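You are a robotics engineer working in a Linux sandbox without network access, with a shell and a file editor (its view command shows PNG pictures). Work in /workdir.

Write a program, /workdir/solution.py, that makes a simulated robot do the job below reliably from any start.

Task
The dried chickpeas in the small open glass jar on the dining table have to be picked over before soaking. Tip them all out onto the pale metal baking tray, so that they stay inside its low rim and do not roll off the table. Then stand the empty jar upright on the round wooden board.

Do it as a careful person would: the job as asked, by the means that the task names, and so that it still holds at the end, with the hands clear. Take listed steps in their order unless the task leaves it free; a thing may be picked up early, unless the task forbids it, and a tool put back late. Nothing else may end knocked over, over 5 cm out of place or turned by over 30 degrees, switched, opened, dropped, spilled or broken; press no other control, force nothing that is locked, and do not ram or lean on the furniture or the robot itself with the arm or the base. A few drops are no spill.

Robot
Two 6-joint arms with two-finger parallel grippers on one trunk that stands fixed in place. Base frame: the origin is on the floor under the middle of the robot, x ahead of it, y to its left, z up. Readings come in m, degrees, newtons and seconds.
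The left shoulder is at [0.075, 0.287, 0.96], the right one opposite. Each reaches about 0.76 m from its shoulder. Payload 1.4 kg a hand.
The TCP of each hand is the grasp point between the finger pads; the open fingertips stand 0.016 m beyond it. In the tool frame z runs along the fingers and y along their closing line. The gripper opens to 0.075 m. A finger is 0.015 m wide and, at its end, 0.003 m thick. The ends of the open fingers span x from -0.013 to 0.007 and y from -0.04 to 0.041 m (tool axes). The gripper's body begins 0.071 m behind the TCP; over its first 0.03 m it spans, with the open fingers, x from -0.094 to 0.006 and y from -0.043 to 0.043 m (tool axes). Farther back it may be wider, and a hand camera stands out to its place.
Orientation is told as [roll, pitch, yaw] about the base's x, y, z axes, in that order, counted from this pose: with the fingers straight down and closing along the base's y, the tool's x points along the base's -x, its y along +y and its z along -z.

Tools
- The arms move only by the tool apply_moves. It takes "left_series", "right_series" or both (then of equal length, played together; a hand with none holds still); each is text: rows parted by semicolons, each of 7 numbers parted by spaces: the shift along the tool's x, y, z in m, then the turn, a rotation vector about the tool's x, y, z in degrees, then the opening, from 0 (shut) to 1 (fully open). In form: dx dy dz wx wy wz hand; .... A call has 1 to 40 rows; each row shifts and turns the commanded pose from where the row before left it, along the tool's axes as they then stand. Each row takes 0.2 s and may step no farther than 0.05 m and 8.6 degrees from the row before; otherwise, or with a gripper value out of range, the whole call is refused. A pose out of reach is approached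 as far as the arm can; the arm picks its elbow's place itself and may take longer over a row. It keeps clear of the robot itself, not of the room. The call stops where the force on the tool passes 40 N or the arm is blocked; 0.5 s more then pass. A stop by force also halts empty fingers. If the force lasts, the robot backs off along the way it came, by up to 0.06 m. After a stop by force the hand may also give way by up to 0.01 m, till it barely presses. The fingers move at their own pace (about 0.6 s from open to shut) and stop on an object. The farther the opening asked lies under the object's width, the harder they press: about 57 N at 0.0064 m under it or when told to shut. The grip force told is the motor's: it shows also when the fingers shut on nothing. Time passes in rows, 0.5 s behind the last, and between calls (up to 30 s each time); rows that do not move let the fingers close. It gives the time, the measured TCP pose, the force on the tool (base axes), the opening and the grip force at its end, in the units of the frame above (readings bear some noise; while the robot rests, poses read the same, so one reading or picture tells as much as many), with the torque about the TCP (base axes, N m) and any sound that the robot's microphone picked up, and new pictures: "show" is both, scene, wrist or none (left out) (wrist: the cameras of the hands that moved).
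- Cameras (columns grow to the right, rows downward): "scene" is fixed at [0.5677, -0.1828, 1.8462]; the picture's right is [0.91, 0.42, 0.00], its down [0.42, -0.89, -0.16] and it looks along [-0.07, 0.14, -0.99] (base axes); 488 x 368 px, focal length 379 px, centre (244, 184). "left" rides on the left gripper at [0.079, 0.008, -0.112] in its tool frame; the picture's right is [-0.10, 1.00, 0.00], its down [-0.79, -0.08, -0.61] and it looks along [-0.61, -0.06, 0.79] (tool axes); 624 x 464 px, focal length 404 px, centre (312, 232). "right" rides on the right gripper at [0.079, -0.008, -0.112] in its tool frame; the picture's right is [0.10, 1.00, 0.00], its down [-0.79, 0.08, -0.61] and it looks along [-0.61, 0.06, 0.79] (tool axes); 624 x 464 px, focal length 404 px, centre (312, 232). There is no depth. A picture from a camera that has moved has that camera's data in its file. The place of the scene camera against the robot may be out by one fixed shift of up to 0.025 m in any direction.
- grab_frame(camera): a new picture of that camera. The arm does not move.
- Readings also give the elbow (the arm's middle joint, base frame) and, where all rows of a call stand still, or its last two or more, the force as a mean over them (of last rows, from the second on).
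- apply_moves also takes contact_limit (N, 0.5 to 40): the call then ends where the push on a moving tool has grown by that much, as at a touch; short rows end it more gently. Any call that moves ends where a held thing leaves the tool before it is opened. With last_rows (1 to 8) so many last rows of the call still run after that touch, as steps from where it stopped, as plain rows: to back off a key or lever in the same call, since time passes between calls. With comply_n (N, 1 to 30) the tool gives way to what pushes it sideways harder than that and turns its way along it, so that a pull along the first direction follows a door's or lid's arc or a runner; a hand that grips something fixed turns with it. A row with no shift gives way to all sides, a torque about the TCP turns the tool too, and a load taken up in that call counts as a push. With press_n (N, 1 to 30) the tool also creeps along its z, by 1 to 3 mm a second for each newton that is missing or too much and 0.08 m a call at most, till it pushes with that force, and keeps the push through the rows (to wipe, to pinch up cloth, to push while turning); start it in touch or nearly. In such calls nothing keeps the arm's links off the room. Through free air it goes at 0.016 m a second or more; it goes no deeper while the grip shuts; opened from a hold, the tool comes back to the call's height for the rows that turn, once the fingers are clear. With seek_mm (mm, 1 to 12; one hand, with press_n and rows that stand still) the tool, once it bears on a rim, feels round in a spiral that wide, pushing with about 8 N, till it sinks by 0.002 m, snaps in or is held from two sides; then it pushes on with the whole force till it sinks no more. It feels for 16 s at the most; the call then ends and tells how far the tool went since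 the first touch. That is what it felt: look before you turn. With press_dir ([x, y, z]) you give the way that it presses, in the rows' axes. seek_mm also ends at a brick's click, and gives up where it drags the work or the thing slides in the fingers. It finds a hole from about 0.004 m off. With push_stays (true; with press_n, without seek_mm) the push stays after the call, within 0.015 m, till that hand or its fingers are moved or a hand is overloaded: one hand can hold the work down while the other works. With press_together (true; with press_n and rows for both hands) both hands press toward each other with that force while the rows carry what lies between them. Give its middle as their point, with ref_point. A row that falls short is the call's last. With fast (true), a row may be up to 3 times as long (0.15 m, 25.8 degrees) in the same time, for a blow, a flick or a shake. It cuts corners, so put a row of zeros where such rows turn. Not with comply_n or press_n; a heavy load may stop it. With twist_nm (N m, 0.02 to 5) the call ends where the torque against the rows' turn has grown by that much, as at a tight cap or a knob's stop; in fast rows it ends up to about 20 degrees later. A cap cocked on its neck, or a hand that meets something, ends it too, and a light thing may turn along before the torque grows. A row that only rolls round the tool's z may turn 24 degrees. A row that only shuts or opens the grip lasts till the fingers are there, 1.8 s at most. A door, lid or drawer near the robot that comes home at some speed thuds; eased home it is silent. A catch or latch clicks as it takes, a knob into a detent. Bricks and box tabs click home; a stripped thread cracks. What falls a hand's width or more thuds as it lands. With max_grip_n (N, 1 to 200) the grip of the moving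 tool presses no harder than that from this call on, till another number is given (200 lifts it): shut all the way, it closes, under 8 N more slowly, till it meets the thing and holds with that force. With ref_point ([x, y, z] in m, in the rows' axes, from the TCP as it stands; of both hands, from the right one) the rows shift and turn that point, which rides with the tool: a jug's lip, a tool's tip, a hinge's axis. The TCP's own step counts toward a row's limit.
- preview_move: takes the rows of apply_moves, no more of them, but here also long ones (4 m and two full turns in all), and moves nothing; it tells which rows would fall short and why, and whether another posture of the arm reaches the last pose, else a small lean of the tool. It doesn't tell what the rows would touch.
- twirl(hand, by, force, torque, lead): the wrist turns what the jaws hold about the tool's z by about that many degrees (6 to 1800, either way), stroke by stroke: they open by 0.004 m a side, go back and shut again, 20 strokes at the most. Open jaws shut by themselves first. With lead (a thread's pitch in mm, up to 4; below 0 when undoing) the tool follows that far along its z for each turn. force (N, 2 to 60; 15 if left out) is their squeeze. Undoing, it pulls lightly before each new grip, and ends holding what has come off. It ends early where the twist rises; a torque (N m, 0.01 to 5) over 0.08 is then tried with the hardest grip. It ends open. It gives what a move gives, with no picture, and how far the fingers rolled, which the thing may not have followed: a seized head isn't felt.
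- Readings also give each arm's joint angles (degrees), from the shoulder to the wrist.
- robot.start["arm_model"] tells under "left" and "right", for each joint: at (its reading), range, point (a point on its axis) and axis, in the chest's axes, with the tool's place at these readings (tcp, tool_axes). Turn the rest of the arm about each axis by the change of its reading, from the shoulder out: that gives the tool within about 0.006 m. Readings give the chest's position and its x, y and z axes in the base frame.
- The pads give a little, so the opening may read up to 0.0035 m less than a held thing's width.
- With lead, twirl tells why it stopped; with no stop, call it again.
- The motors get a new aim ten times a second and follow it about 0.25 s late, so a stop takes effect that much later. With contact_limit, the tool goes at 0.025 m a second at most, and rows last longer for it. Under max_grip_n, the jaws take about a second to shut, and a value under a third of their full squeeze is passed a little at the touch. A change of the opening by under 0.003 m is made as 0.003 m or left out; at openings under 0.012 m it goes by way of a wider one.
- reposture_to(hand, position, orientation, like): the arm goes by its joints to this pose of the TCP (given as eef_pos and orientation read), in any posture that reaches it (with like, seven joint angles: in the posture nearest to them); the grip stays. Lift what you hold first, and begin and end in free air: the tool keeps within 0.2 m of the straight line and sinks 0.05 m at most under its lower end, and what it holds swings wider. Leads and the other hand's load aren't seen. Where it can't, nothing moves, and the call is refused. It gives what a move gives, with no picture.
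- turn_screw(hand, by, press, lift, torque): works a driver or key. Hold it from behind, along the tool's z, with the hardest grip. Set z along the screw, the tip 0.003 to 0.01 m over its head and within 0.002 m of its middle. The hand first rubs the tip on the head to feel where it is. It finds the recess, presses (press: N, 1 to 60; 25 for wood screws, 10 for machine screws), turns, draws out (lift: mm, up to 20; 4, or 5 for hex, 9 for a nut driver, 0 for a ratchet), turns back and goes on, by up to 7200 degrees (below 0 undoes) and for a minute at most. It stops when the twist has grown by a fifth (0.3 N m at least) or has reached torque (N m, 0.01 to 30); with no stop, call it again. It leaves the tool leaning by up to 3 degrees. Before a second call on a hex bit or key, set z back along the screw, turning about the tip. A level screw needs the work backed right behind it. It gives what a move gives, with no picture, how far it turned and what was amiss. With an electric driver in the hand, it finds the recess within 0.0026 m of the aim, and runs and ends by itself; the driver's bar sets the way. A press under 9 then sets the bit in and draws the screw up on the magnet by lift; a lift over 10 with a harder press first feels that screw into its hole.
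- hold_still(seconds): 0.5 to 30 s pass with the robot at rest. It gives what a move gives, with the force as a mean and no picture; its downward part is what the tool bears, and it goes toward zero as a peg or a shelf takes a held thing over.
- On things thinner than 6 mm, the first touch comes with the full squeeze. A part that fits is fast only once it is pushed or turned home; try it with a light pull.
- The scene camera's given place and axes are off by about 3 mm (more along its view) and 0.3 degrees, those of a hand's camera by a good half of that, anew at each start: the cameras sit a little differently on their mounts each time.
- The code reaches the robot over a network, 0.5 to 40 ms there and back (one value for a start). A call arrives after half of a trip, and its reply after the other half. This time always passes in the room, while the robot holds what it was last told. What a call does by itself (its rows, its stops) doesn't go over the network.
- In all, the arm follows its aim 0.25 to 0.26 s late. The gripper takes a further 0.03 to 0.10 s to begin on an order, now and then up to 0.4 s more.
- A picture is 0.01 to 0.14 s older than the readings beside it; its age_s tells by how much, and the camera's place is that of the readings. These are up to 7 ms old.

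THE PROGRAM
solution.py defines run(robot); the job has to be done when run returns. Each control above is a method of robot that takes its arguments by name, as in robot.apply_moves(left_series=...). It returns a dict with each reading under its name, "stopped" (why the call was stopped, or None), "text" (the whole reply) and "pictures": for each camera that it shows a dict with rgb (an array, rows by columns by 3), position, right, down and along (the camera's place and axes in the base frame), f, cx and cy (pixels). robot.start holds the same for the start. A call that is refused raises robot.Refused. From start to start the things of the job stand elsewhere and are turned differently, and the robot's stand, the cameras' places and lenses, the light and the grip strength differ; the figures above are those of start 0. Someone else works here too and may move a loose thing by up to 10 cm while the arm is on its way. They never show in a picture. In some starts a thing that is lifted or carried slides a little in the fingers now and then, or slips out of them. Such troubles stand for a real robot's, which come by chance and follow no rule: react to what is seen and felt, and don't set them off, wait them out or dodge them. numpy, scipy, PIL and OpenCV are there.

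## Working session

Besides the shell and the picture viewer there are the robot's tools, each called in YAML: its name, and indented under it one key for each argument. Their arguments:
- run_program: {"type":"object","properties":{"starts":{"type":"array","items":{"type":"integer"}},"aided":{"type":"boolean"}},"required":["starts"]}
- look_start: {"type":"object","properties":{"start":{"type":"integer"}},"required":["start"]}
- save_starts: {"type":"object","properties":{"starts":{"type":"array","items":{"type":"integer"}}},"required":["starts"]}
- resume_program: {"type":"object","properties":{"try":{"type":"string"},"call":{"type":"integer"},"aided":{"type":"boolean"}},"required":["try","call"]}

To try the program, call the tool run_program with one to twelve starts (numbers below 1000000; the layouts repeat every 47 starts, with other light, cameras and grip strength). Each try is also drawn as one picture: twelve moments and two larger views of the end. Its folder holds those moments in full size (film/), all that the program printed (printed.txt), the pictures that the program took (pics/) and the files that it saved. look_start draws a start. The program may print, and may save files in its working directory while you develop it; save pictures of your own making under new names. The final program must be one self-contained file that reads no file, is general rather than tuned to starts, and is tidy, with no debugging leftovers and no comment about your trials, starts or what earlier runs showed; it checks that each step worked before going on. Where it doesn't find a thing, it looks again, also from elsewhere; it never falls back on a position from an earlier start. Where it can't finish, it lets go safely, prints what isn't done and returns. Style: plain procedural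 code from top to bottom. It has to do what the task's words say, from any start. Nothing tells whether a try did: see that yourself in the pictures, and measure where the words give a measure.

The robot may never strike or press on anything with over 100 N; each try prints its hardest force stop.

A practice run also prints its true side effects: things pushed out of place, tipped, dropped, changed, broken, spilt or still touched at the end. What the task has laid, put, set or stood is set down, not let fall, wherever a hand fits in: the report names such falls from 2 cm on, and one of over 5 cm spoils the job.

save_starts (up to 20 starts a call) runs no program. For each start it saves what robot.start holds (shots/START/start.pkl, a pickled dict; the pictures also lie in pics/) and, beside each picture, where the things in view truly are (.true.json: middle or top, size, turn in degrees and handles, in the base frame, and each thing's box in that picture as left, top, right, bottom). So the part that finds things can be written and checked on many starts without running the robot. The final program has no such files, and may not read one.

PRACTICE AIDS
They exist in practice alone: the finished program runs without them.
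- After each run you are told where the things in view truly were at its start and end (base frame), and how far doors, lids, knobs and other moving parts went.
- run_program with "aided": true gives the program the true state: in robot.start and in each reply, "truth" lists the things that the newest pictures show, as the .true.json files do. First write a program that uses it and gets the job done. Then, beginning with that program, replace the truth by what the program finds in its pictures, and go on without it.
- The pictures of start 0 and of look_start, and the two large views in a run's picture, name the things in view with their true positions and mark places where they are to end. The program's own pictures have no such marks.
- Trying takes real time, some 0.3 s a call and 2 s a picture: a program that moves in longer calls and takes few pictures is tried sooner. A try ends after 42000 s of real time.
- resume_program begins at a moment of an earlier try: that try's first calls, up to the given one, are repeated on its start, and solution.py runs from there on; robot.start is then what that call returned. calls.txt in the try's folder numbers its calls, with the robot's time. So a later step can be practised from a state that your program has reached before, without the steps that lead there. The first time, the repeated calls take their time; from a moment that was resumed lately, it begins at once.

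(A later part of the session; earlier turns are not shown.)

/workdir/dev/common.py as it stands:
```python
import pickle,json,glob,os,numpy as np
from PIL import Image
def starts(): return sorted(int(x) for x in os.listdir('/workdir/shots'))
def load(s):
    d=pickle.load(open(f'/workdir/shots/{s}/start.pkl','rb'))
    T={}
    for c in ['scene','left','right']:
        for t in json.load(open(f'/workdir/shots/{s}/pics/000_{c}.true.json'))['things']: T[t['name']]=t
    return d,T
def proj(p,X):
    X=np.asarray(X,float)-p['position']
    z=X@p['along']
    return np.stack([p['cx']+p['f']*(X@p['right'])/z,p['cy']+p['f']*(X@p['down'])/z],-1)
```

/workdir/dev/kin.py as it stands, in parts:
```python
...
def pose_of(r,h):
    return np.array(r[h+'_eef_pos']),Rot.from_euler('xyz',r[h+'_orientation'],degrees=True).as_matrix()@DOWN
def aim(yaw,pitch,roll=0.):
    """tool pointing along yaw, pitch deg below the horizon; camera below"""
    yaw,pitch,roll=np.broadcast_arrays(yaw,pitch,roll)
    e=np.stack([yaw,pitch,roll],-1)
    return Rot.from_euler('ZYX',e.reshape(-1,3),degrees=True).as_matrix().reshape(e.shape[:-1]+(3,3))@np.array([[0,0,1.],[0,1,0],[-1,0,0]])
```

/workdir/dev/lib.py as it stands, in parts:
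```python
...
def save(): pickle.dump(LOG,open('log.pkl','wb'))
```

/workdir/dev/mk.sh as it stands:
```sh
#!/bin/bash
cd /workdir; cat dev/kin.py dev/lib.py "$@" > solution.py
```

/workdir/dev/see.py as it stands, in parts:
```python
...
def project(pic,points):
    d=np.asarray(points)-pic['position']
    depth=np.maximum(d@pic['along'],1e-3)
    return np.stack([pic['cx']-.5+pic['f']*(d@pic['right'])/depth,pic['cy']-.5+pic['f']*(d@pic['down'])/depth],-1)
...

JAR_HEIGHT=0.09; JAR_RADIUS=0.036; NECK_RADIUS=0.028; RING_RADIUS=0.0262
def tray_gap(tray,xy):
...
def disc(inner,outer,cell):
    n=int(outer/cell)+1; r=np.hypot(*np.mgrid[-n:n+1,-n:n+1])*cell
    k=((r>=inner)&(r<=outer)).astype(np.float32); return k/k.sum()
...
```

```bash
cd /workdir; cat >> dev/see.py <<'E'
def circle(centre,axis,radius,n=72):
    a=np.cross(axis,[1,0,0] if abs(axis[0])<.8 else [0,1,0]); a/=np.linalg.norm(a); b=np.cross(axis,a)
    t=np.arange(n)*2*np.pi/n
    return centre+radius*(np.cos(t)[:,None]*a+np.sin(t)[:,None]*b)
def sample(image,uv): return map_coordinates(image,[uv[...,1],uv[...,0]],order=1,mode='nearest')
def dark_lines(pic,distance):
    light=np.log(cv2.GaussianBlur(pic['rgb'].astype(np.float32).mean(-1),(0,0),.8)+10)
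    size=2*int(round(pic['f']*.0022/distance))+3
    return cv2.morphologyEx(light,cv2.MORPH_BLACKHAT,cv2.getStructuringElement(cv2.MORPH_ELLIPSE,(size,size)))
def fit_ring(pic,dark,centre,axis,leeway):
    lean=circle(np.zeros(3),axis,1,4)[:2]
    def axis_of(v):
        n=axis+v[3:]@lean; return n/np.linalg.norm(n)
    v=np.r_[centre,0,0]
    scale=pic['f']/np.linalg.norm(centre-pic['position'])
    for span in (.004,.003,.0015,.0015):
        uv=project(pic,circle(v[:3],axis_of(v),RING_RADIUS))
        along=np.roll(uv,-1,0)-np.roll(uv,1,0); across=along[:,::-1]*[1,-1]/np.linalg.norm(along,axis=1)[:,None]
        steps=np.linspace(-1,1,21)*max(span*scale,2.5)
        profile=sample(dark,uv[:,None]+across[:,None]*steps[:,None])
        weight=np.maximum(profile-.7*profile.max(1,keepdims=True),0)+1e-9
        weight*=np.abs(steps-steps[profile.argmax(1)][:,None])<.0018*scale
        found=uv+across*((weight*steps).sum(1)/weight.sum(1))[:,None]
        good=(profile.max(1)>.2)&(uv>1).all(1)&(uv<np.array(dark.shape[::-1])-2).all(1)
        if good.sum()<20: return None
        def misfit(w):
            return ((project(pic,circle(w[:3],axis_of(w),RING_RADIUS))-found)*across).sum(1)[good]
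        v=least_squares(lambda w:np.r_[misfit(w),w[3:]/np.radians(leeway)],v,loss='soft_l1',f_scale=.7,x_scale=[.001,.001,.001,.03,.03]).x
    support=(np.abs(misfit(v))<max(1.,.0005*scale)).sum()/len(uv)
    return dict(centre=v[:3],axis=axis_of(v),support=support)
def find_ring(pic,guess,reach,axis=np.array([0,0,1.]),depth=.02,leeway=4):
    dark=dark_lines(pic,np.linalg.norm(guess-pic['position']))
    strong=np.clip(dark,0,.45)
    a,b=circle(np.zeros(3),axis,1,4)[:2]
    s=np.arange(-reach-.04,reach+.04,.001); A,B=np.meshgrid(s,s,indexing='ij')
    kernel=disc(RING_RADIUS-.0013,RING_RADIUS+.0013,.001); inner=disc(RING_RADIUS-.007,RING_RADIUS-.003,.001);outer=disc(RING_RADIUS+.003,RING_RADIUS+.006,.001)
    seeds=[]
    for h in np.linspace(-depth,depth,2*int(depth/.005)+1):
        P=guess+A[...,None]*a+B[...,None]*b+h*axis
        uv=project(pic,P).astype(np.float32)
        top=cv2.remap(strong,uv[...,0],uv[...,1],cv2.INTER_LINEAR)
        score=cv2.filter2D(top,-1,kernel)-.5*(cv2.filter2D(top,-1,inner)+cv2.filter2D(top,-1,outer))
        score[np.hypot(A,B)>reach]=-1
        for _ in range(2):
            i=np.unravel_index(score.argmax(),score.shape); seeds.append((score[i],P[i]))
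            score[np.hypot(A-A[i],B-B[i])<.008]=-1
    seeds.sort(key=lambda x:-x[0])
    best=None
    for sc,seed in seeds[:5]:
        ring=fit_ring(pic,dark,seed,axis,leeway)
        if ring and abs((ring['centre']-guess)@axis)<depth+.005 and (best is None or ring['support']>best['support']): best=ring; best['seed']=sc
    return best
E
cat > /tmp/b.py <<'E'
import sys,time; sys.path.insert(0,'/workdir/dev')
from common import *
exec(open('dev/kin.py').read()); exec(open('dev/see.py').read())
np.set_printoptions(precision=1,suppress=True,linewidth=170)
D=[];tiles=[]
for s in starts():
    d,T=load(s)
    for h in('left','right'):
        p=d['pictures'][h]; c=np.array(T['jelly jar']['centre'])+[0,0,.045]
        u=project(p,c)
        if not(40<u[0]<584 and 40<u[1]<330): continue
        t0=time.time(); r=find_ring(p,c,.12); dt=time.time()-t0
        im=p['rgb'].copy()
        if r:
            for q in project(p,circle(r['centre'],r['axis'],RING_RADIUS,24)): cv2.circle(im,tuple(int(round(x)) for x in q),1,(0,255,0),-1)
            D.append([r['support'],np.linalg.norm(r['centre']-p['position'])/np.linalg.norm(c-p['position']),dt])
        t=np.array(Image.fromarray(im).crop((int(u[0]-80),int(u[1]-80),int(u[0]+80),int(u[1]+80))))
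        cv2.putText(t,'%d %.2f'%(s,r['support'] if r else 0),(2,12),0,.45,(0,255,255),1); tiles.append(t)
D=np.array(D);k=D[:,0]>.75;print(len(D),k.sum(),D[k,1].mean(),np.median(D[k,1]),D[k,1].std(),D[:,2].mean())
W=Image.new('RGB',(12*160,-(-len(tiles)//12)*160))
for i,t in enumerate(tiles): W.paste(Image.fromarray(t),(i%12*160,i//12*160))
W.save('/tmp/m.png')
np.set_printoptions(precision=1,suppress=True,linewidth=170)
for run in ('004_start7','005_start7'):
  for r in pickle.load(open(f'runs/{run}/log.pkl','rb'))[1:]:
    if 'right' not in r.get('pictures',{}): continue
    p,R=pose_of(r,'right'); pic=r['pictures']['right']
    held=r['right_gripper_width']<.06 and run[2]=='5'
    ring=find_ring(pic,p,.02,R@aim(0,152).T@[0,0,1],depth=.015,leeway=15) if held else find_ring(pic,np.array([.443,-.059,.845]),.1)
    if ring: print('t',r['clock'],'w',r['right_gripper_width'],'sup %.2f'%ring['support'],'tool',R.T@(ring['centre']-p)*1000,'th %.1f'%np.degrees(np.arctan2(-(R.T@ring['axis'])[2],-(R.T@ring['axis'])[0])),'side %.1f'%np.degrees((R.T@ring['axis'])[1]),'' if held else (ring['centre']-[.443,-.059,.845])*1000)
    else: print('t',r['clock'],None)
E
python3 /tmp/b.py
```

```text
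81 54 0.9827223193379108 0.983194210022726 0.008614618995436554 0.2793085251325442
t 2.9 w 0.0749 sup 0.97 tool [ 22.9  -4.  104.3] th 78.4 side 0.7 [-3.9 -7.   6.1]
t 5.8 w 0.0749 sup 0.99 tool [11.4 -3.3 43.2] th 79.1 side 1.0 [-2.3 -6.4  4.3]
t 6.5 w 0.0749 sup 0.94 tool [ 7.8 -2.8 21.3] th 78.8 side 1.2 [-1.2 -3.2  4.1]
t 7.3 w 0.0749 sup 0.93 tool [ 5.  -2.9 11.7] th 78.6 side 1.1 [-1.7 -4.1  4.1]
t 9.6 w 0.0554 sup 0.93 tool [3.4 0.2 9.2] th 79.0 side 0.8 [-2.3 -2.7  3.7]
t 11.7 w 0.0749 sup 0.94 tool [ 5.5 -0.7  6.7] th 78.2 side 0.7 [-2.1 -3.4  4.1]
t 14.0 w 0.0554 sup 0.89 tool [ 5.3 -0.3  6.4] th 78.2 side 0.7 [-2.3 -2.9  4. ]
t 16.0 w 0.0744 sup 0.94 tool [ 5.6 -0.3  1.7] th 78.2 side 0.5 [-2.4 -2.9  3.8]
t 18.8 w 0.0554 sup 0.85 tool [ 5.1 -0.1  0.3] th 78.1 side 0.6 [-2.4 -2.9  4.2]
t 20.8 w 0.0749 sup 0.97 tool [ 5.6 -0.2 -2.5] th 78.2 side 0.5 [-2.5 -2.7  3.8]
t 23.4 w 0.0557 sup 0.93 tool [ 4.6 -0.2 -4.4] th 78.0 side 0.6 [-2.5 -2.9  3.9]
t 25.4 w 0.0746 sup 0.99 tool [ 4.6 -0.2 -7.9] th 78.2 side 0.6 [-2.5 -2.6  3.7]
t 27.5 w 0.0598 sup 0.94 tool [ 3.   0.3 -8.6] th 78.4 side 0.7 [-2.3 -2.   3.6]
t 29.8 w 0.0749 sup 1.00 tool [ 8.8 -0.1 43.5] th 80.0 side 0.4 [-3.  -3.8  6.1]
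t 32.3 w 0.0749 sup 0.64 tool [-47.5  -0.8  58.7] th 29.1 side 1.0 [-2.  -3.8 -5. ]
t 33.1 w 0.0749 sup 0.68 tool [-73.   -0.1  56.2] th 34.7 side 0.3 [19.8 12.3  2.6]
t 10.7 w 0.0749 sup 1.00 tool [-75.8  -2.9  37. ] th 151.6 side -2.2 [-1.5  3.1 12.3]
t 11.6 w 0.0749 sup 0.97 tool [-26.8  -2.5  10.8] th 150.4 side -2.9 [0.1 5.5 9.9]
t 14.0 w 0.0749 sup 0.88 tool [10.3 -6.  -9.6] th 148.4 side -3.7 [0.5 6.8 7.6]
t 15.5 w 0.0554 sup 0.89 tool [ 6.2 -0.8 -7. ] th 156.6 side 1.6 
t 16.4 w 0.0554 sup 0.89 tool [ 5.9 -0.6 -6.3] th 155.2 side 2.2 
t 19.1 w 0.0552 sup 0.92 tool [ 5.3  0.3 -5.2] th 154.5 side 2.0 
t 27.0 w 0.0552 sup 0.86 tool [ 4.4 -0.1 -4.2] th 153.7 side 1.3 
t 28.5 w 0.0552 sup 0.88 tool [ 4.7  0.1 -4.2] th 153.3 side 1.7 
t 30.0 w 0.0554 sup 0.89 tool [ 5.   0.1 -4.2] th 153.9 side 1.6 
t 31.6 w 0.0552 sup 0.78 tool [ 4.9  0.5 -4.3] th 153.4 side 1.8 
t 33.2 w 0.0552 sup 0.82 tool [ 5.4 -0.2 -4.6] th 154.6 side 1.1 
t 34.7 w 0.0552 sup 0.94 tool [ 5.8  0.4 -4.8] th 154.4 side 1.2 
t 36.3 w 0.0552 sup 0.97 tool [ 5.1 -0.  -4.3] th 153.7 side 1.4 
t 37.8 w 0.0552 sup 0.90 tool [ 4.9  0.2 -4.3] th 153.8 side 1.7 
t 39.9 w 0.0552 sup 0.90 tool [ 5.   0.2 -4.3] th 153.9 side 1.6 
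t 46.3 w 0.0545 sup 0.83 tool [ 5.4 -0.5 -6.5] th 152.8 side 0.7 
t 48.8 w 0.0538 sup 0.90 tool [ 5.5 -0.5 -6.5] th 152.4 side 0.8 
t 52.2 w 0.0749 sup 0.99 tool [-67.3  -4.9  34.2] th 152.3 side -0.8 [ 0.8  3.5 12.4]
```

View /tmp/m.png

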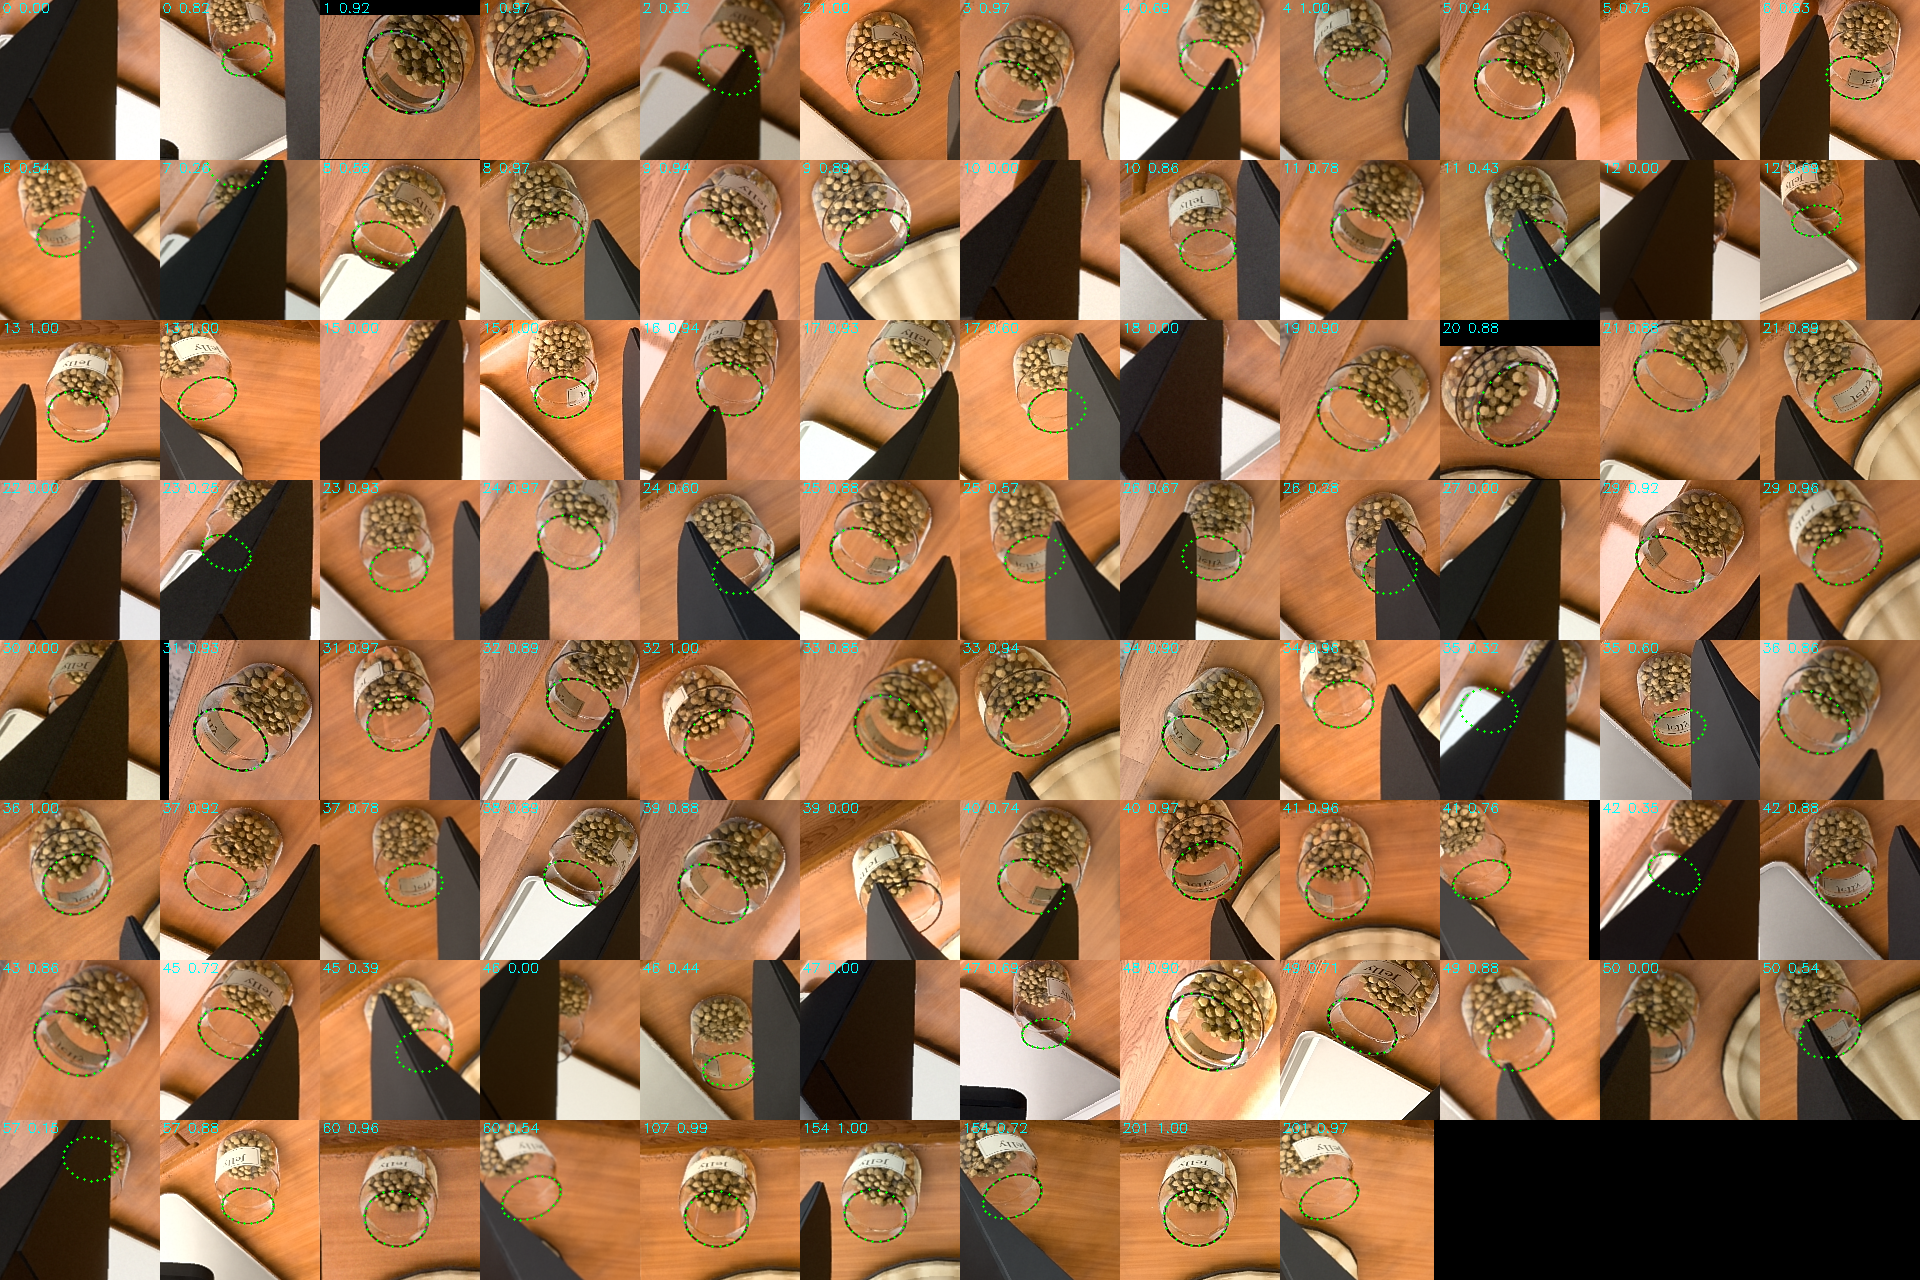

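```bash
cd /workdir; sed -i 's/RING_RADIUS=0.0262/RING_RADIUS=0.0267/' dev/see.py; cat > /tmp/c.py <<'E'
import sys,time; sys.path.insert(0,'/workdir/dev')
from common import *
exec(open('dev/kin.py').read()); exec(open('dev/see.py').read())
L=pickle.load(open('runs/005_start7/log.pkl','rb'))
r=L[2];pic=r['pictures']['right'];p,R=pose_of(r,'right')
out=[]
for y in(-.0375,.0375):
    X,Z=np.meshgrid(np.arange(-.06,.02,.0002),np.arange(.03,-.08,-.0002))
    uv=project(pic,p+np.stack([X,0*X+y,Z],-1)@R.T).astype('float32')
    im=cv2.remap((255*(pic['rgb']/255.)**.6).astype('uint8'),uv[...,0],uv[...,1],cv2.INTER_LINEAR)
    for x in range(0,400,50): im[:,x]=(0,255,255) if x==300 else (0,160,160)
    for z in range(0,550,50): im[z]=(0,255,255) if z==150 else (0,160,160)
    out.append(im)
Image.fromarray(np.hstack(out)).save('/tmp/m.png')
E
python3 /tmp/c.py
```

```text
(no output)
```

View /tmp/m.png

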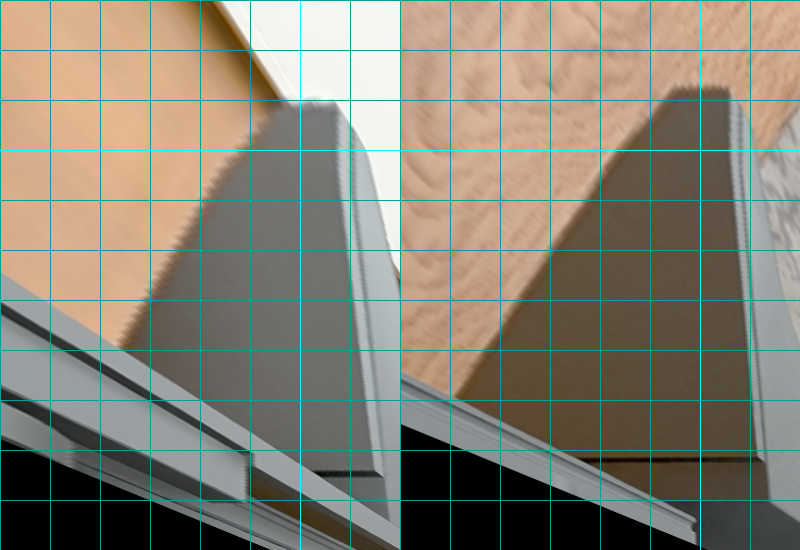

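```bash
cd /workdir; mkdir -p src; cat > src/a_head.py <<'E'
"""Tip the chickpeas from the jar onto the baking tray, then stand the jar on the round board.

The scene camera finds tray, board and jar; the hand cameras measure the dark ring of the jar's
mouth. The jar is always held by its neck. A grip is told by the tool's yaw and by its pitch below
the horizon: 90 degrees is straight down, and beyond that the hand camera comes to lie on top.
"""
import cv2
import numpy as np
from scipy.ndimage import map_coordinates
from scipy.optimize import least_squares
from scipy.spatial import ConvexHull
from scipy.spatial.transform import Rotation

HANDS = ("right", "left")
UP = np.array([0.0, 0.0, 1.0])

# The things of the job, in m.
TABLE = 0.755
TRAY_HALF = np.array([0.195, 0.135])
TRAY_RIM, TRAY_FLOOR = 0.018, 0.003
BOARD_RADIUS, BOARD_HEIGHT = 0.149, 0.016
JAR_HEIGHT, JAR_RADIUS, NECK_RADIUS, RING_RADIUS = 0.09, 0.036, 0.028, 0.0267

# The plate that carries the arms: its front edge and its top.
PLATE_FRONT, PLATE_TOP = 0.165, 0.89

# Points that enclose the fingers, the gripper's body, the camera and the wrist, in tool axes.
HAND_POINTS = np.array(
    [(x, y, 0.016) for x in (-0.010, 0.007) for y in (-0.036, 0.036)]
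    + [(x, y, -0.058) for x in (-0.05, 0.006) for y in (-0.065, 0.065)]
    + [(-0.094, y, z) for y in (-0.05, 0.05) for z in (-0.06, -0.10)]
    + [(x, y, z) for x in (0.067, 0.094) for y in (-0.018, 0.018) for z in (-0.127, -0.10)]
    + [(-0.044 + 0.038 * np.cos(a), 0.038 * np.sin(a), z)
       for a in np.arange(8) * np.pi / 4 for z in (-0.13, -0.2)])

POUR_PITCH = 152.0
CARRY_PITCHES = (80.0, 70.0, 60.0, 50.0, 90.0, 105.0)
HOVER = 0.09
CARRY_HEIGHT = 0.038


class Trouble(Exception):
    """A step did not work out; the job is taken up again from what can be seen."""


E
cat > src/b_kin.py <<'E'
# ---------------------------------------------------------------- the arms' geometry

def turn(vector):
    return Rotation.from_rotvec(vector).as_matrix()


def unit(v):
    return v / np.linalg.norm(v, axis=-1, keepdims=True)


def heading(degrees):
    a = np.radians(degrees)
    return np.stack([np.cos(a), np.sin(a), 0 * a], -1)


def aim(yaw, pitch):
    """Tool axes that point along yaw and by pitch below the horizon, the jaws closing level."""
    yaw, pitch = np.broadcast_arrays(yaw, pitch)
    axes = Rotation.from_euler("ZY", np.stack([yaw, pitch + 90], -1), degrees=True)
    return axes.as_matrix()


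def arm_geometry(start, hand):
    """Link lengths and joint signs, read off the arm model with the forearm set level."""
    model, real = start["arm_model"][hand], [0, 1, 3, 4, 5, 6]
    points = np.vstack([np.array(model["point"])[real], model["tcp"]]) + start["chest position"]
    axes, tool = np.array(model["axis"])[real], np.array(model["tool_axes"]).T
    for i, angle in enumerate(np.radians([0, 0, 90, 0, 90, 0] - np.array(model["at"])[real])):
        r = turn(unit(axes[i]) * angle)
        points[i + 1:] = (points[i + 1:] - points[i]) @ r.T + points[i]
        axes[i + 1:] = axes[i + 1:] @ r.T
        tool = r @ tool
    wrist = np.array([points[4, 0], points[5, 1], points[5, 2]])
    fore = points[3] - points[2]
    return {"base": points[0, :2], "shoulder": (points[1, 0] - points[0, 0], points[1, 2]),
            "upper": points[2, 2] - points[1, 2], "fore": np.hypot(fore[0], fore[2]),
            "bend": np.arctan2(fore[2], fore[0]), "link": wrist[0] - points[3, 0],
            "wrist": tool.T @ (wrist - points[6]), "range": np.array(model["range"])[real],
            "sign": np.sign([axes[0, 2], axes[4, 2], axes[5, 0]])}


def tool_pose(arm, joints):
    """TCP and tool axes at these joint angles."""
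    q, sign = np.radians(joints), arm["sign"]
    yaw, pitch, fore = sign[0] * q[0], q[1] + q[2] + q[3] - np.pi / 2, q[1] + q[2] - arm["bend"]
    out = arm["upper"] * np.sin(q[1]) + arm["fore"] * np.sin(fore) + arm["link"] * np.cos(pitch)
    rise = arm["upper"] * np.cos(q[1]) + arm["fore"] * np.cos(fore) - arm["link"] * np.sin(pitch)
    axes = (turn([0, 0, yaw]) @ turn([0, pitch, 0]) @ turn([0, 0, sign[1] * (q[4] - np.pi / 2)])
            @ turn([sign[2] * q[5], 0, 0]) @ aim(0, 0))
    wrist = np.append(arm["base"] + (arm["shoulder"][0] + out) * np.array([np.cos(yaw), np.sin(yaw)]),
                      arm["shoulder"][1] + rise)
    return wrist - axes @ arm["wrist"], axes


def solve_joints(arm, tcp, axes):
    """Joint angles for one pose or many, and the degrees that each pose has to spare."""
    wrist = tcp + axes @ arm["wrist"]
    flat = wrist[..., :2] - arm["base"]
    yaw = np.arctan2(flat[..., 1], flat[..., 0])
    out, side = heading(np.degrees(yaw)), heading(np.degrees(yaw) + 90)
    fingers = axes[..., 2]
    swing = np.arcsin(np.clip((fingers * side).sum(-1), -1, 1))
    pitch = np.arctan2(-fingers[..., 2], (fingers * out).sum(-1))
    top = out * np.sin(pitch)[..., None] + UP * np.cos(pitch)[..., None]
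    roll = np.arctan2((axes[..., 1] * top).sum(-1), -(axes[..., 0] * top).sum(-1))
    a = np.linalg.norm(flat, axis=-1) - arm["link"] * np.cos(pitch) - arm["shoulder"][0]
    b = wrist[..., 2] + arm["link"] * np.sin(pitch) - arm["shoulder"][1]
    stretch = (a * a + b * b - arm["upper"] ** 2 - arm["fore"] ** 2) / (2 * arm["upper"] * arm["fore"])
    fold = np.arccos(np.clip(stretch, -1, 1))
    q2 = np.arctan2(a, b) - np.arctan2(arm["fore"] * np.sin(fold), arm["upper"] + arm["fore"] * np.cos(fold))
    q3, sign = fold + arm["bend"], arm["sign"]
    joints = np.degrees(np.stack([sign[0] * yaw, q2, q3, pitch - q2 - q3 + np.pi / 2,
                                  np.pi / 2 + sign[1] * swing, sign[2] * roll], -1))
    spare = np.minimum(joints - arm["range"][:, 0], arm["range"][:, 1] - joints).min(-1)
    return joints, np.minimum(spare, np.degrees(fold) - 15 - 100 * np.maximum(stretch - 1, 0))


def hand_points(tcp, axes):
    return tcp[..., None, :] + HAND_POINTS @ np.swapaxes(axes, -1, -2)


def plate_gap(points):
    return np.maximum(points[..., 0] - PLATE_FRONT, points[..., 2] - PLATE_TOP).min(-1)


E
sed -i 's/axes = Rotation.from_euler("ZY", np.stack(\[yaw, pitch + 90\], -1), degrees=True)/XX/' src/b_kin.py
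python3 - <<'E'
s=open('/workdir/src/b_kin.py').read()
s=s.replace('''    XX
    return axes.as_matrix()''','''    return Rotation.from_euler("ZY", np.stack([yaw, pitch + 90], -1), degrees=True).as_matrix()''')
open('/workdir/src/b_kin.py','w').write(s)
E
cat > src/c_see.py <<'E'
# ---------------------------------------------------------------- seeing the table from above

CELL = 0.004
PLAN = np.stack(np.meshgrid(np.arange(0, 1.15, CELL), np.arange(-0.95, 0.75, CELL), indexing="ij"), -1)


def at_height(xy, z):
    xy = np.asarray(xy, float)
    return np.concatenate([xy, np.full(xy.shape[:-1] + (1,), z)], -1)


def project(picture, points):
    d = points - picture["position"]
    scale = picture["f"] / np.maximum(d @ picture["along"], 1e-3)
    return np.stack([picture["cx"] - 0.5 + scale * (d @ picture["right"]),
                     picture["cy"] - 0.5 + scale * (d @ picture["down"])], -1)


def in_view(picture, pixels):
    return ((pixels > 1) & (pixels < np.array(picture["rgb"].shape[1::-1]) - 2)).all(-1)


def resample(image, pixels):
    pixels = pixels.astype(np.float32)
    return cv2.remap(image, pixels[..., 0], pixels[..., 1], cv2.INTER_LINEAR,
                     borderMode=cv2.BORDER_REPLICATE)


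def tints(rgb):
    """Logarithms of green against red, of blue against green, and of the brightness."""
    v = np.log(rgb.astype(np.float32) + 8)
    return v[..., 1] - v[..., 0], v[..., 2] - v[..., 1], v.mean(-1)


def plan_view(picture, height, blur):
    """The tints over the plan's cells at this height; green and blue count from the table's wood."""
    pixels = project(picture, at_height(PLAN, height))
    green, blue, light = tints(cv2.GaussianBlur(resample(picture["rgb"], pixels), (0, 0), blur))
    seen = in_view(picture, pixels)
    lit = seen & (light > np.log(50))
    wood = lit & (green <= np.percentile(green[lit], 50))
    return green, blue, light, seen, np.median(green[wood]), np.median(blue[wood])


def ramp(value, low, high):
    return np.clip((value - low) / (high - low), 0, 1)


def ring_mean(image, inner, outer, cell):
    n = int(outer / cell) + 1
    radius = np.hypot(*np.mgrid[-n:n + 1, -n:n + 1]) * cell
    kernel = ((radius >= inner) & (radius <= outer)).astype(np.float32)
    return cv2.filter2D(image.astype(np.float32), -1, kernel / kernel.sum())


def flat_turn(angle):
    return np.array([[np.cos(angle), -np.sin(angle)], [np.sin(angle), np.cos(angle)]])


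def outline(kind):
    """Points along the edge of the tray or the board, and the outward direction at each."""
    if kind == "board":
        outward = heading(np.arange(0, 360, 6.0))[:, :2]
        return outward * BOARD_RADIUS, outward
    sides = [(np.array(n, float), t) for n in ((0, 1), (0, -1), (1, 0), (-1, 0))
             for t in np.linspace(-0.82, 0.82, 26 if n[1] else 18)]
    return (np.array([(n + n[::-1] * t) * TRAY_HALF for n, t in sides]), np.array([n for n, _ in sides]))


def find_flat_thing(picture, kind):
    """The tray or the board: an outline of its size that is pale inside and has table outside."""
    is_tray = kind == "tray"
    edge, outward = outline(kind)
    green, blue, light, seen, wood, wood_blue = plan_view(picture, TABLE + TRAY_RIM, 1.0)
    pale = ramp(green - wood, 0.10, 0.22) * (light > np.log(60)) * seen
    if is_tray:
        pale *= ramp(blue - wood_blue, 0.08, 0.25)
    pad = 70
    pale, table = np.pad(pale, pad), np.pad(ramp(green - wood, 0.24, 0.14) * seen, pad)

    def shifted(image, offset):
        i, j = np.rint(offset / CELL).astype(int) + pad
        return image[i:i + PLAN.shape[0]:2, j:j + PLAN.shape[1]:2]

    best = 0.3
    pose = None
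    for yaw in np.radians(np.arange(0, 180 if is_tray else 1, 4)):
        r = flat_turn(yaw)
        score = sum(shifted(pale, r @ (p - n * (0.026 if is_tray else 0.014)))
                    * shifted(table, r @ (p + n * 0.012)) for p, n in zip(edge, outward)) / len(edge)
        cell = np.unravel_index(score.argmax(), score.shape)
        if score[cell] > best:
            best, pose = score[cell], np.append(PLAN[::2, ::2][cell], yaw)
    if pose is None:
        return None

    steps = np.arange(-0.018, 0.0185, 0.001)
    for _ in range(3):
        points, normals = edge @ flat_turn(pose[2]).T + pose[:2], outward @ flat_turn(pose[2]).T
        cells = np.moveaxis((points[:, None] + normals[:, None] * steps[:, None] - PLAN[0, 0]) / CELL, -1, 0)
        profile = map_coordinates(np.maximum(green - wood, 0), cells, order=1)
        fall = profile[:, :-8] - profile[:, 8:]
        good = (fall.max(1) > 0.06) & (profile[:, -1] < 0.25) & map_coordinates(seen, cells, order=0).all(1)
        if good.sum() < 12:
            return None
        found = points + normals * steps[4:-4][fall.argmax(1), None]
        pose = least_squares(
            lambda v: np.append((((found - v[:2]) @ flat_turn(v[2] * is_tray) - edge) * outward).sum(1)[good],
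                                0.01 * (v - pose)),
            pose, loss="soft_l1", f_scale=0.002).x
    return {"at": pose[:2], "yaw": pose[2], "score": best}


def tray_gap(world, xy):
    """Distance from the tray's edge; below zero inside it."""
    d = np.abs((xy - world["tray"]["at"]) @ flat_turn(world["tray"]["yaw"])) - TRAY_HALF
    return np.linalg.norm(np.maximum(d, 0), axis=-1) + np.minimum(d.max(-1), 0)


def board_gap(world, xy):
    return np.linalg.norm(xy - world["board"]["at"], axis=-1) - BOARD_RADIUS


def floor_height(world, xy):
    if board_gap(world, xy) < 0:
        return TABLE + BOARD_HEIGHT
    return TABLE + (TRAY_FLOOR if tray_gap(world, xy) < 0 else 0)


def jar_guesses(picture, world):
    """Small, grainy, pea-coloured discs that stand by themselves, the likeliest first."""
    green, blue, light, seen, wood, _ = plan_view(picture, TABLE + 0.02, 0.7)
    grain = np.abs(light - cv2.GaussianBlur(light, (0, 0), 1.5))
    peas = ramp(green - wood, 0.08, 0.18) * ramp(green - blue, 0.12, 0.24) * (light > np.log(35)) * seen
    gap = np.minimum(tray_gap(world, PLAN), board_gap(world, PLAN))
    clutter = ring_mean(peas * ramp(grain, 0, 0.04) * (gap > 0.012), 0.05, 0.12, CELL)
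    table = ring_mean(ramp(green - wood, 0.2, 0.1) * seen, 0.045, 0.065, CELL)
    score = (ring_mean(peas, 0, 0.028, CELL) * ramp(ring_mean(grain, 0, 0.026, CELL), 0, 0.06)
             * ramp(clutter, 0.11, 0.01) * ramp(table, -0.2, 0.5) * ramp(tray_gap(world, PLAN), 0.55, 0.4))
    score[(np.abs(gap) < 0.02) | (PLAN[..., 0] < PLATE_FRONT)] = 0
    guesses = []
    while score.max() > 0.1 and len(guesses) < 3:
        guesses.append(PLAN[np.unravel_index(score.argmax(), score.shape)])
        score[np.linalg.norm(PLAN - guesses[-1], axis=-1) < 0.08] = 0
    return guesses


# ---------------------------------------------------------------- seeing the jar from the hand

def across(axis):
    a = unit(np.cross(axis, [1, 0, 0] if abs(axis[0]) < 0.8 else [0, 1, 0]))
    return np.array([a, np.cross(axis, a)])


def circle(centre, axis, radius):
    return centre + radius * heading(np.arange(0, 360, 5.0))[:, :2] @ across(axis)


def dark_lines(picture, distance):
    """How much darker than its surroundings each line of the mouth ring's width is."""
    light = np.log(cv2.GaussianBlur(picture["rgb"].astype(np.float32).mean(-1), (0, 0), 0.8) + 10)
    size = 2 * round(picture["f"] * 0.0022 / distance) + 3
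    return cv2.morphologyEx(light, cv2.MORPH_BLACKHAT, cv2.getStructuringElement(cv2.MORPH_ELLIPSE, (size, size)))


def fit_ring(picture, dark, centre, axis, leeway):
    """Draw the mouth's circle onto the dark line next to it; its axis may lean by about leeway degrees."""
    lean = across(axis)
    flat = heading(np.arange(0, 360, 5.0))[:, :2] @ lean

    def pixels(v):
        normal = unit(axis + v[3:] @ lean)
        return project(picture, v[:3] + RING_RADIUS * unit(flat - np.outer(flat @ normal, normal)))

    v = np.append(centre, [0, 0])
    scale = picture["f"] / np.linalg.norm(centre - picture["position"])
    for span in (0.004, 0.003, 0.0015, 0.0015):
        points = pixels(v)
        normals = unit(np.roll(points, -1, 0) - np.roll(points, 1, 0))[:, ::-1] * [1, -1]
        steps = np.linspace(-1, 1, 21) * max(span * scale, 2.5)
        profile = resample(dark, points[:, None] + normals[:, None] * steps[:, None])
        weight = np.maximum(profile - 0.7 * profile.max(1, keepdims=True), 0) + 1e-9
        weight *= np.abs(steps - steps[profile.argmax(1), None]) < 0.0018 * scale
        found = points + normals * (weight @ steps / weight.sum(1))[:, None]
        good = (profile.max(1) > 0.2) & in_view(picture, points)
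        if good.sum() < 20:
            return None
        fit = least_squares(
            lambda w: np.append(((pixels(w) - found) * normals).sum(1)[good], w[3:] / np.radians(leeway)),
            v, loss="soft_l1", f_scale=0.7, x_scale=[0.001, 0.001, 0.001, 0.03, 0.03])
        v = fit.x
    support = (np.abs(fit.fun[:-2]) < max(1.0, 0.0005 * scale)).sum() / len(points)
    return {"centre": v[:3], "axis": unit(axis + v[3:] @ lean), "support": support}


def find_ring(picture, guess, reach, axis=UP, depth=0.025, leeway=4):
    """The jar's mouth within reach across the axis and depth along it from the guess, or None."""
    dark = dark_lines(picture, np.linalg.norm(guess - picture["position"]))
    steps = np.arange(-reach - 0.04, reach + 0.04, 0.001)
    grid = np.stack(np.meshgrid(steps, steps), -1)
    seeds = []
    for rise in np.linspace(-depth, depth, 2 * int(depth / 0.005) + 1):
        points = guess + grid @ across(axis) + rise * axis
        pixels = project(picture, points)
        top = np.clip(resample(dark, pixels), 0, 0.45) * in_view(picture, pixels)
        score = (ring_mean(top, RING_RADIUS - 0.0013, RING_RADIUS + 0.0013, 0.001)
                 - 0.5 * ring_mean(top, RING_RADIUS - 0.007, RING_RADIUS - 0.003, 0.001)
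                 - 0.5 * ring_mean(top, RING_RADIUS + 0.003, RING_RADIUS + 0.006, 0.001))
        score[np.linalg.norm(grid, axis=-1) > reach] = -1
        for _ in range(2):
            cell = np.unravel_index(score.argmax(), score.shape)
            seeds.append((score[cell], points[cell]))
            score[np.linalg.norm(grid - grid[cell], axis=-1) < 0.008] = -1
    seeds.sort(key=lambda seed: -seed[0])
    rings = [fit_ring(picture, dark, centre, axis, leeway) for _, centre in seeds[:5]]
    rings = [r for r in rings if r and r["support"] > 0.55 and abs((r["centre"] - guess) @ axis) < depth + 0.005]
    return max(rings, key=lambda r: r["support"], default=None)


E
cat > src/d_move.py <<'E'
# ---------------------------------------------------------------- moving an arm

def measured_pose(arm):
    reading, hand = arm["shared"]["reading"], arm["hand"]
    axes = Rotation.from_euler("xyz", reading[hand + "_orientation"], degrees=True).as_matrix() @ aim(0, 90)
    return np.array(reading[hand + "_eef_pos"]), axes


def measured_joints(arm):
    return solve_joints(arm, *measured_pose(arm))[0]


def grip_width(arm):
    return arm["shared"]["reading"][arm["hand"] + "_gripper_width"]


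def holds_jar(arm):
    return arm["opening"] == 0 and 0.045 < grip_width(arm) < 0.074


def make_arms(robot):
    shared = {"robot": robot, "reading": robot.start}
    arms = {}
    for hand in HANDS:
        arm = dict(arm_geometry(robot.start, hand), hand=hand, shared=shared, opening=1, lead=np.zeros(6))
        arm["command"] = measured_pose(arm)
        arms[hand] = arm
    return arms


def take_picture(arm, camera):
    return arm["shared"]["robot"].grab_frame(camera=camera)["pictures"][camera]


def play(arm, poses, pause=0):
    """Command the tool through these poses, in at least one row each, then rest for some rows."""
    rows, ends = [], []
    tcp, axes = arm["command"]
    for next_tcp, next_axes in poses:
        shift, spin = next_tcp - tcp, Rotation.from_matrix(axes.T @ next_axes).as_rotvec()
        n = int(max(np.linalg.norm(shift) / 0.04, np.degrees(np.linalg.norm(spin)) / 8)) + 1
        for _ in range(n):
            rows.append([*axes.T @ shift / n, *np.degrees(spin) / n, arm["opening"]])
            tcp, axes = tcp + shift / n, axes @ turn(spin / n)
            ends.append((tcp, axes))
    rows += [[0] * 6 + [arm["opening"]]] * pause
    ends += [(tcp, axes)] * pause
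    for i in range(0, len(rows), 40):
        series = "; ".join(" ".join("%.6f" % v for v in row) for row in rows[i:i + 40])
        reading = arm["shared"]["robot"].apply_moves(**{arm["hand"] + "_series": series}, show="none")
        arm["shared"]["reading"] = reading
        if reading["stopped"]:
            arm["command"], arm["lead"] = measured_pose(arm), np.zeros(6)
            raise Trouble("the %s arm was stopped: %s" % (arm["hand"], reading["stopped"]))
        arm["command"] = ends[i:i + 40][-1]


def drive(arm, path, lead=None, pause=0):
    """Run through these joint angles. The soft joints trail, so the command runs ahead by a lead."""
    lead = arm["lead"] if lead is None else np.clip(lead, -4, 4)
    low, high = arm["range"].T + [[0.5], [-0.5]]
    low[2] = np.degrees(arm["bend"]) + 10
    leads = np.linspace(arm["lead"], lead, len(path) + 1)[1:]
    arm["lead"] = lead
    play(arm, [tool_pose(arm, np.clip(q + d, low, high)) for q, d in zip(path, leads)], pause)


def intended_joints(arm):
    return solve_joints(arm, *arm["command"])[0] - arm["lead"]


def lag(arm):
    """The lead that would make up for how far the arm now trails."""
    return solve_joints(arm, *arm["command"])[0] - measured_joints(arm)


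def slide(arm, tcp, axes, step=0.012, lead=None, pause=0):
    """A short, straight move."""
    start, start_axes = tool_pose(arm, intended_joints(arm))
    spin = Rotation.from_matrix(start_axes.T @ axes).as_rotvec()
    n = int(max(np.linalg.norm(tcp - start) / step, np.degrees(np.linalg.norm(spin)) / 4)) + 1
    share = np.arange(1, n + 1)[:, None] / n
    path, spare = solve_joints(arm, start + (tcp - start) * share, start_axes @ turn(spin * share))
    if spare[-1] < -4:
        raise Trouble("a pose is out of the %s arm's reach" % arm["hand"])
    drive(arm, path, lead, pause)


def lowest_point(arm, tcp, axes):
    """Height of the lowest part of the hand, and of the jar if it holds it."""
    low = hand_points(tcp, axes)[..., 2].min(-1)
    if arm["opening"] == 0:
        mouth, axis = tcp + axes @ arm["mouth"], axes @ arm["jar_axis"]
        sideways = np.sqrt(np.maximum(1 - axis[..., 2] ** 2, 0))
        for down, radius in ((0, NECK_RADIUS), (0.03, JAR_RADIUS), (JAR_HEIGHT, JAR_RADIUS)):
            low = np.minimum(low, mouth[..., 2] - down * axis[..., 2] - radius * sideways)
    return low


def travel(arm, tcp, axes, step=6.0, lead=None):
    """A long move by the joints, kept from dipping under its ends or onto the robot's plate."""
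    start, goal = intended_joints(arm), solve_joints(arm, tcp, axes)[0]
    first, last = lowest_point(arm, *tool_pose(arm, start)), lowest_point(arm, tcp, axes)
    n = int(np.abs((goal - start) * [1.5, 1.5, 1, 1, 1, 1]).max() / step) + 1
    path = []
    for share in np.arange(1, n + 1) / n:
        joints = start + (goal - start) * share
        p, r = tool_pose(arm, joints)
        points = hand_points(p, r)
        rise = first + (last - first) * share - lowest_point(arm, p, r)
        over_plate = points[points[:, 0] < PLATE_FRONT + 0.02, 2]
        if share < 1 and len(over_plate):
            rise = max(rise, PLATE_TOP + 0.02 - over_plate.min())
        level, spare = solve_joints(arm, p + rise * UP, r)
        path.append(level if spare > -3 else joints)
    drive(arm, path, lead)


def rise_to(arm, height):
    """Go straight up till the lowest part is at this height, or as far as the arm gets."""
    tcp, axes = tool_pose(arm, intended_joints(arm))
    for rise in np.arange(height - lowest_point(arm, tcp, axes), 0.003, -0.01):
        if solve_joints(arm, tcp + rise * UP, axes)[1] > -3:
            slide(arm, tcp + rise * UP, axes, step=0.02)
            return


def park(arm):
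    """Draw the empty hand back over its own shoulder, clear of the table and the other arm."""
    yaw = 45 * np.sign(arm["base"][1])
    tcp = at_height(arm["base"], PLATE_TOP + 0.15) + 0.2 * heading(yaw)
    if np.linalg.norm(measured_pose(arm)[0] - tcp) > 0.03:
        rise_to(arm, TABLE + JAR_HEIGHT + 0.05)
        travel(arm, tcp, aim(yaw, 75), step=7.5, lead=np.zeros(6))


E
python3 - <<'E'
import sys; sys.path.insert(0,'/workdir/dev')
from common import *
import kin
exec(''.join(open('/workdir/src/'+f).read() for f in('a_head.py','b_kin.py','c_see.py','d_move.py')))
print(np.abs(aim(30,50)-kin.aim(30,50)).max(), aim(0,90).round(2))
np.set_printoptions(suppress=True,precision=2,linewidth=150)
d,T=load(0)
for h in HANDS:
    A=arm_geometry(d,h);q=np.array([20,30,80,-20,50,70.]);print(solve_joints(A,*tool_pose(A,q)),solve_joints(A,*kin.pose_of(d,h)))
    y=45*np.sign(A['base'][1]);print(solve_joints(A,at_height(A['base'],PLATE_TOP+.15)+.2*heading(y),aim(y,75)))
A=[]
for s in starts():
    d,T=load(s); p=d['pictures']['scene']
    w={k:find_flat_thing(p,k) for k in('tray','board')}; J=jar_guesses(p,w);t,b=w['tray'],w['board']
    et=(t['at']-T['baking tray']['centre'][:2])*1000; eb=(b['at']-T['round serving board']['centre'][:2])*1000; ej=(J[0]-T['jelly jar']['centre'][:2])*1000
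    A.append([np.linalg.norm(et),np.linalg.norm(eb-et),np.linalg.norm(ej-et),t['score'],b['score'],len(J)])
    if A[-1][0]>24 or A[-1][1]>7 or A[-1][2]>9: print(s,np.round(A[-1],2))
A=np.array(A);print(A.min(0),np.median(A,0),A.max(0))
E
```

```text
2.220446049250313e-16 [[-1.  0.  0.]
 [ 0.  1.  0.]
 [-0.  0. -1.]]
(array([ 20.,  30.,  80., -20.,  50.,  70.]), np.float64(48.0)) (array([25.23,  6.02, 88.11, 86.29, 89.48, 24.63]), np.float64(1.705879436879158))
(array([-45.  , -17.96, 105.07,  77.89,  90.  ,  -0.  ]), np.float64(10.105370357971026))
(array([ 20.,  30.,  80., -20.,  50.,  70.]), np.float64(48.0)) (array([40.96, 11.3 , 82.01, 86.52, 89.49, 40.76]), np.float64(1.4839821821825439))
(array([-45.  , -17.93, 105.04,  77.88,  90.  ,   0.  ]), np.float64(10.119566560316883))
2 [  8.61   4.27 186.41   0.75   1.     3.  ]
12 [14.99  7.14  3.12  0.98  0.99  1.  ]
[4.86 0.97 0.62 0.57 0.71 1.  ] [14.12  3.42  4.84  1.    1.    1.  ] [ 21.67   7.14 186.41   1.     1.     3.  ]
```

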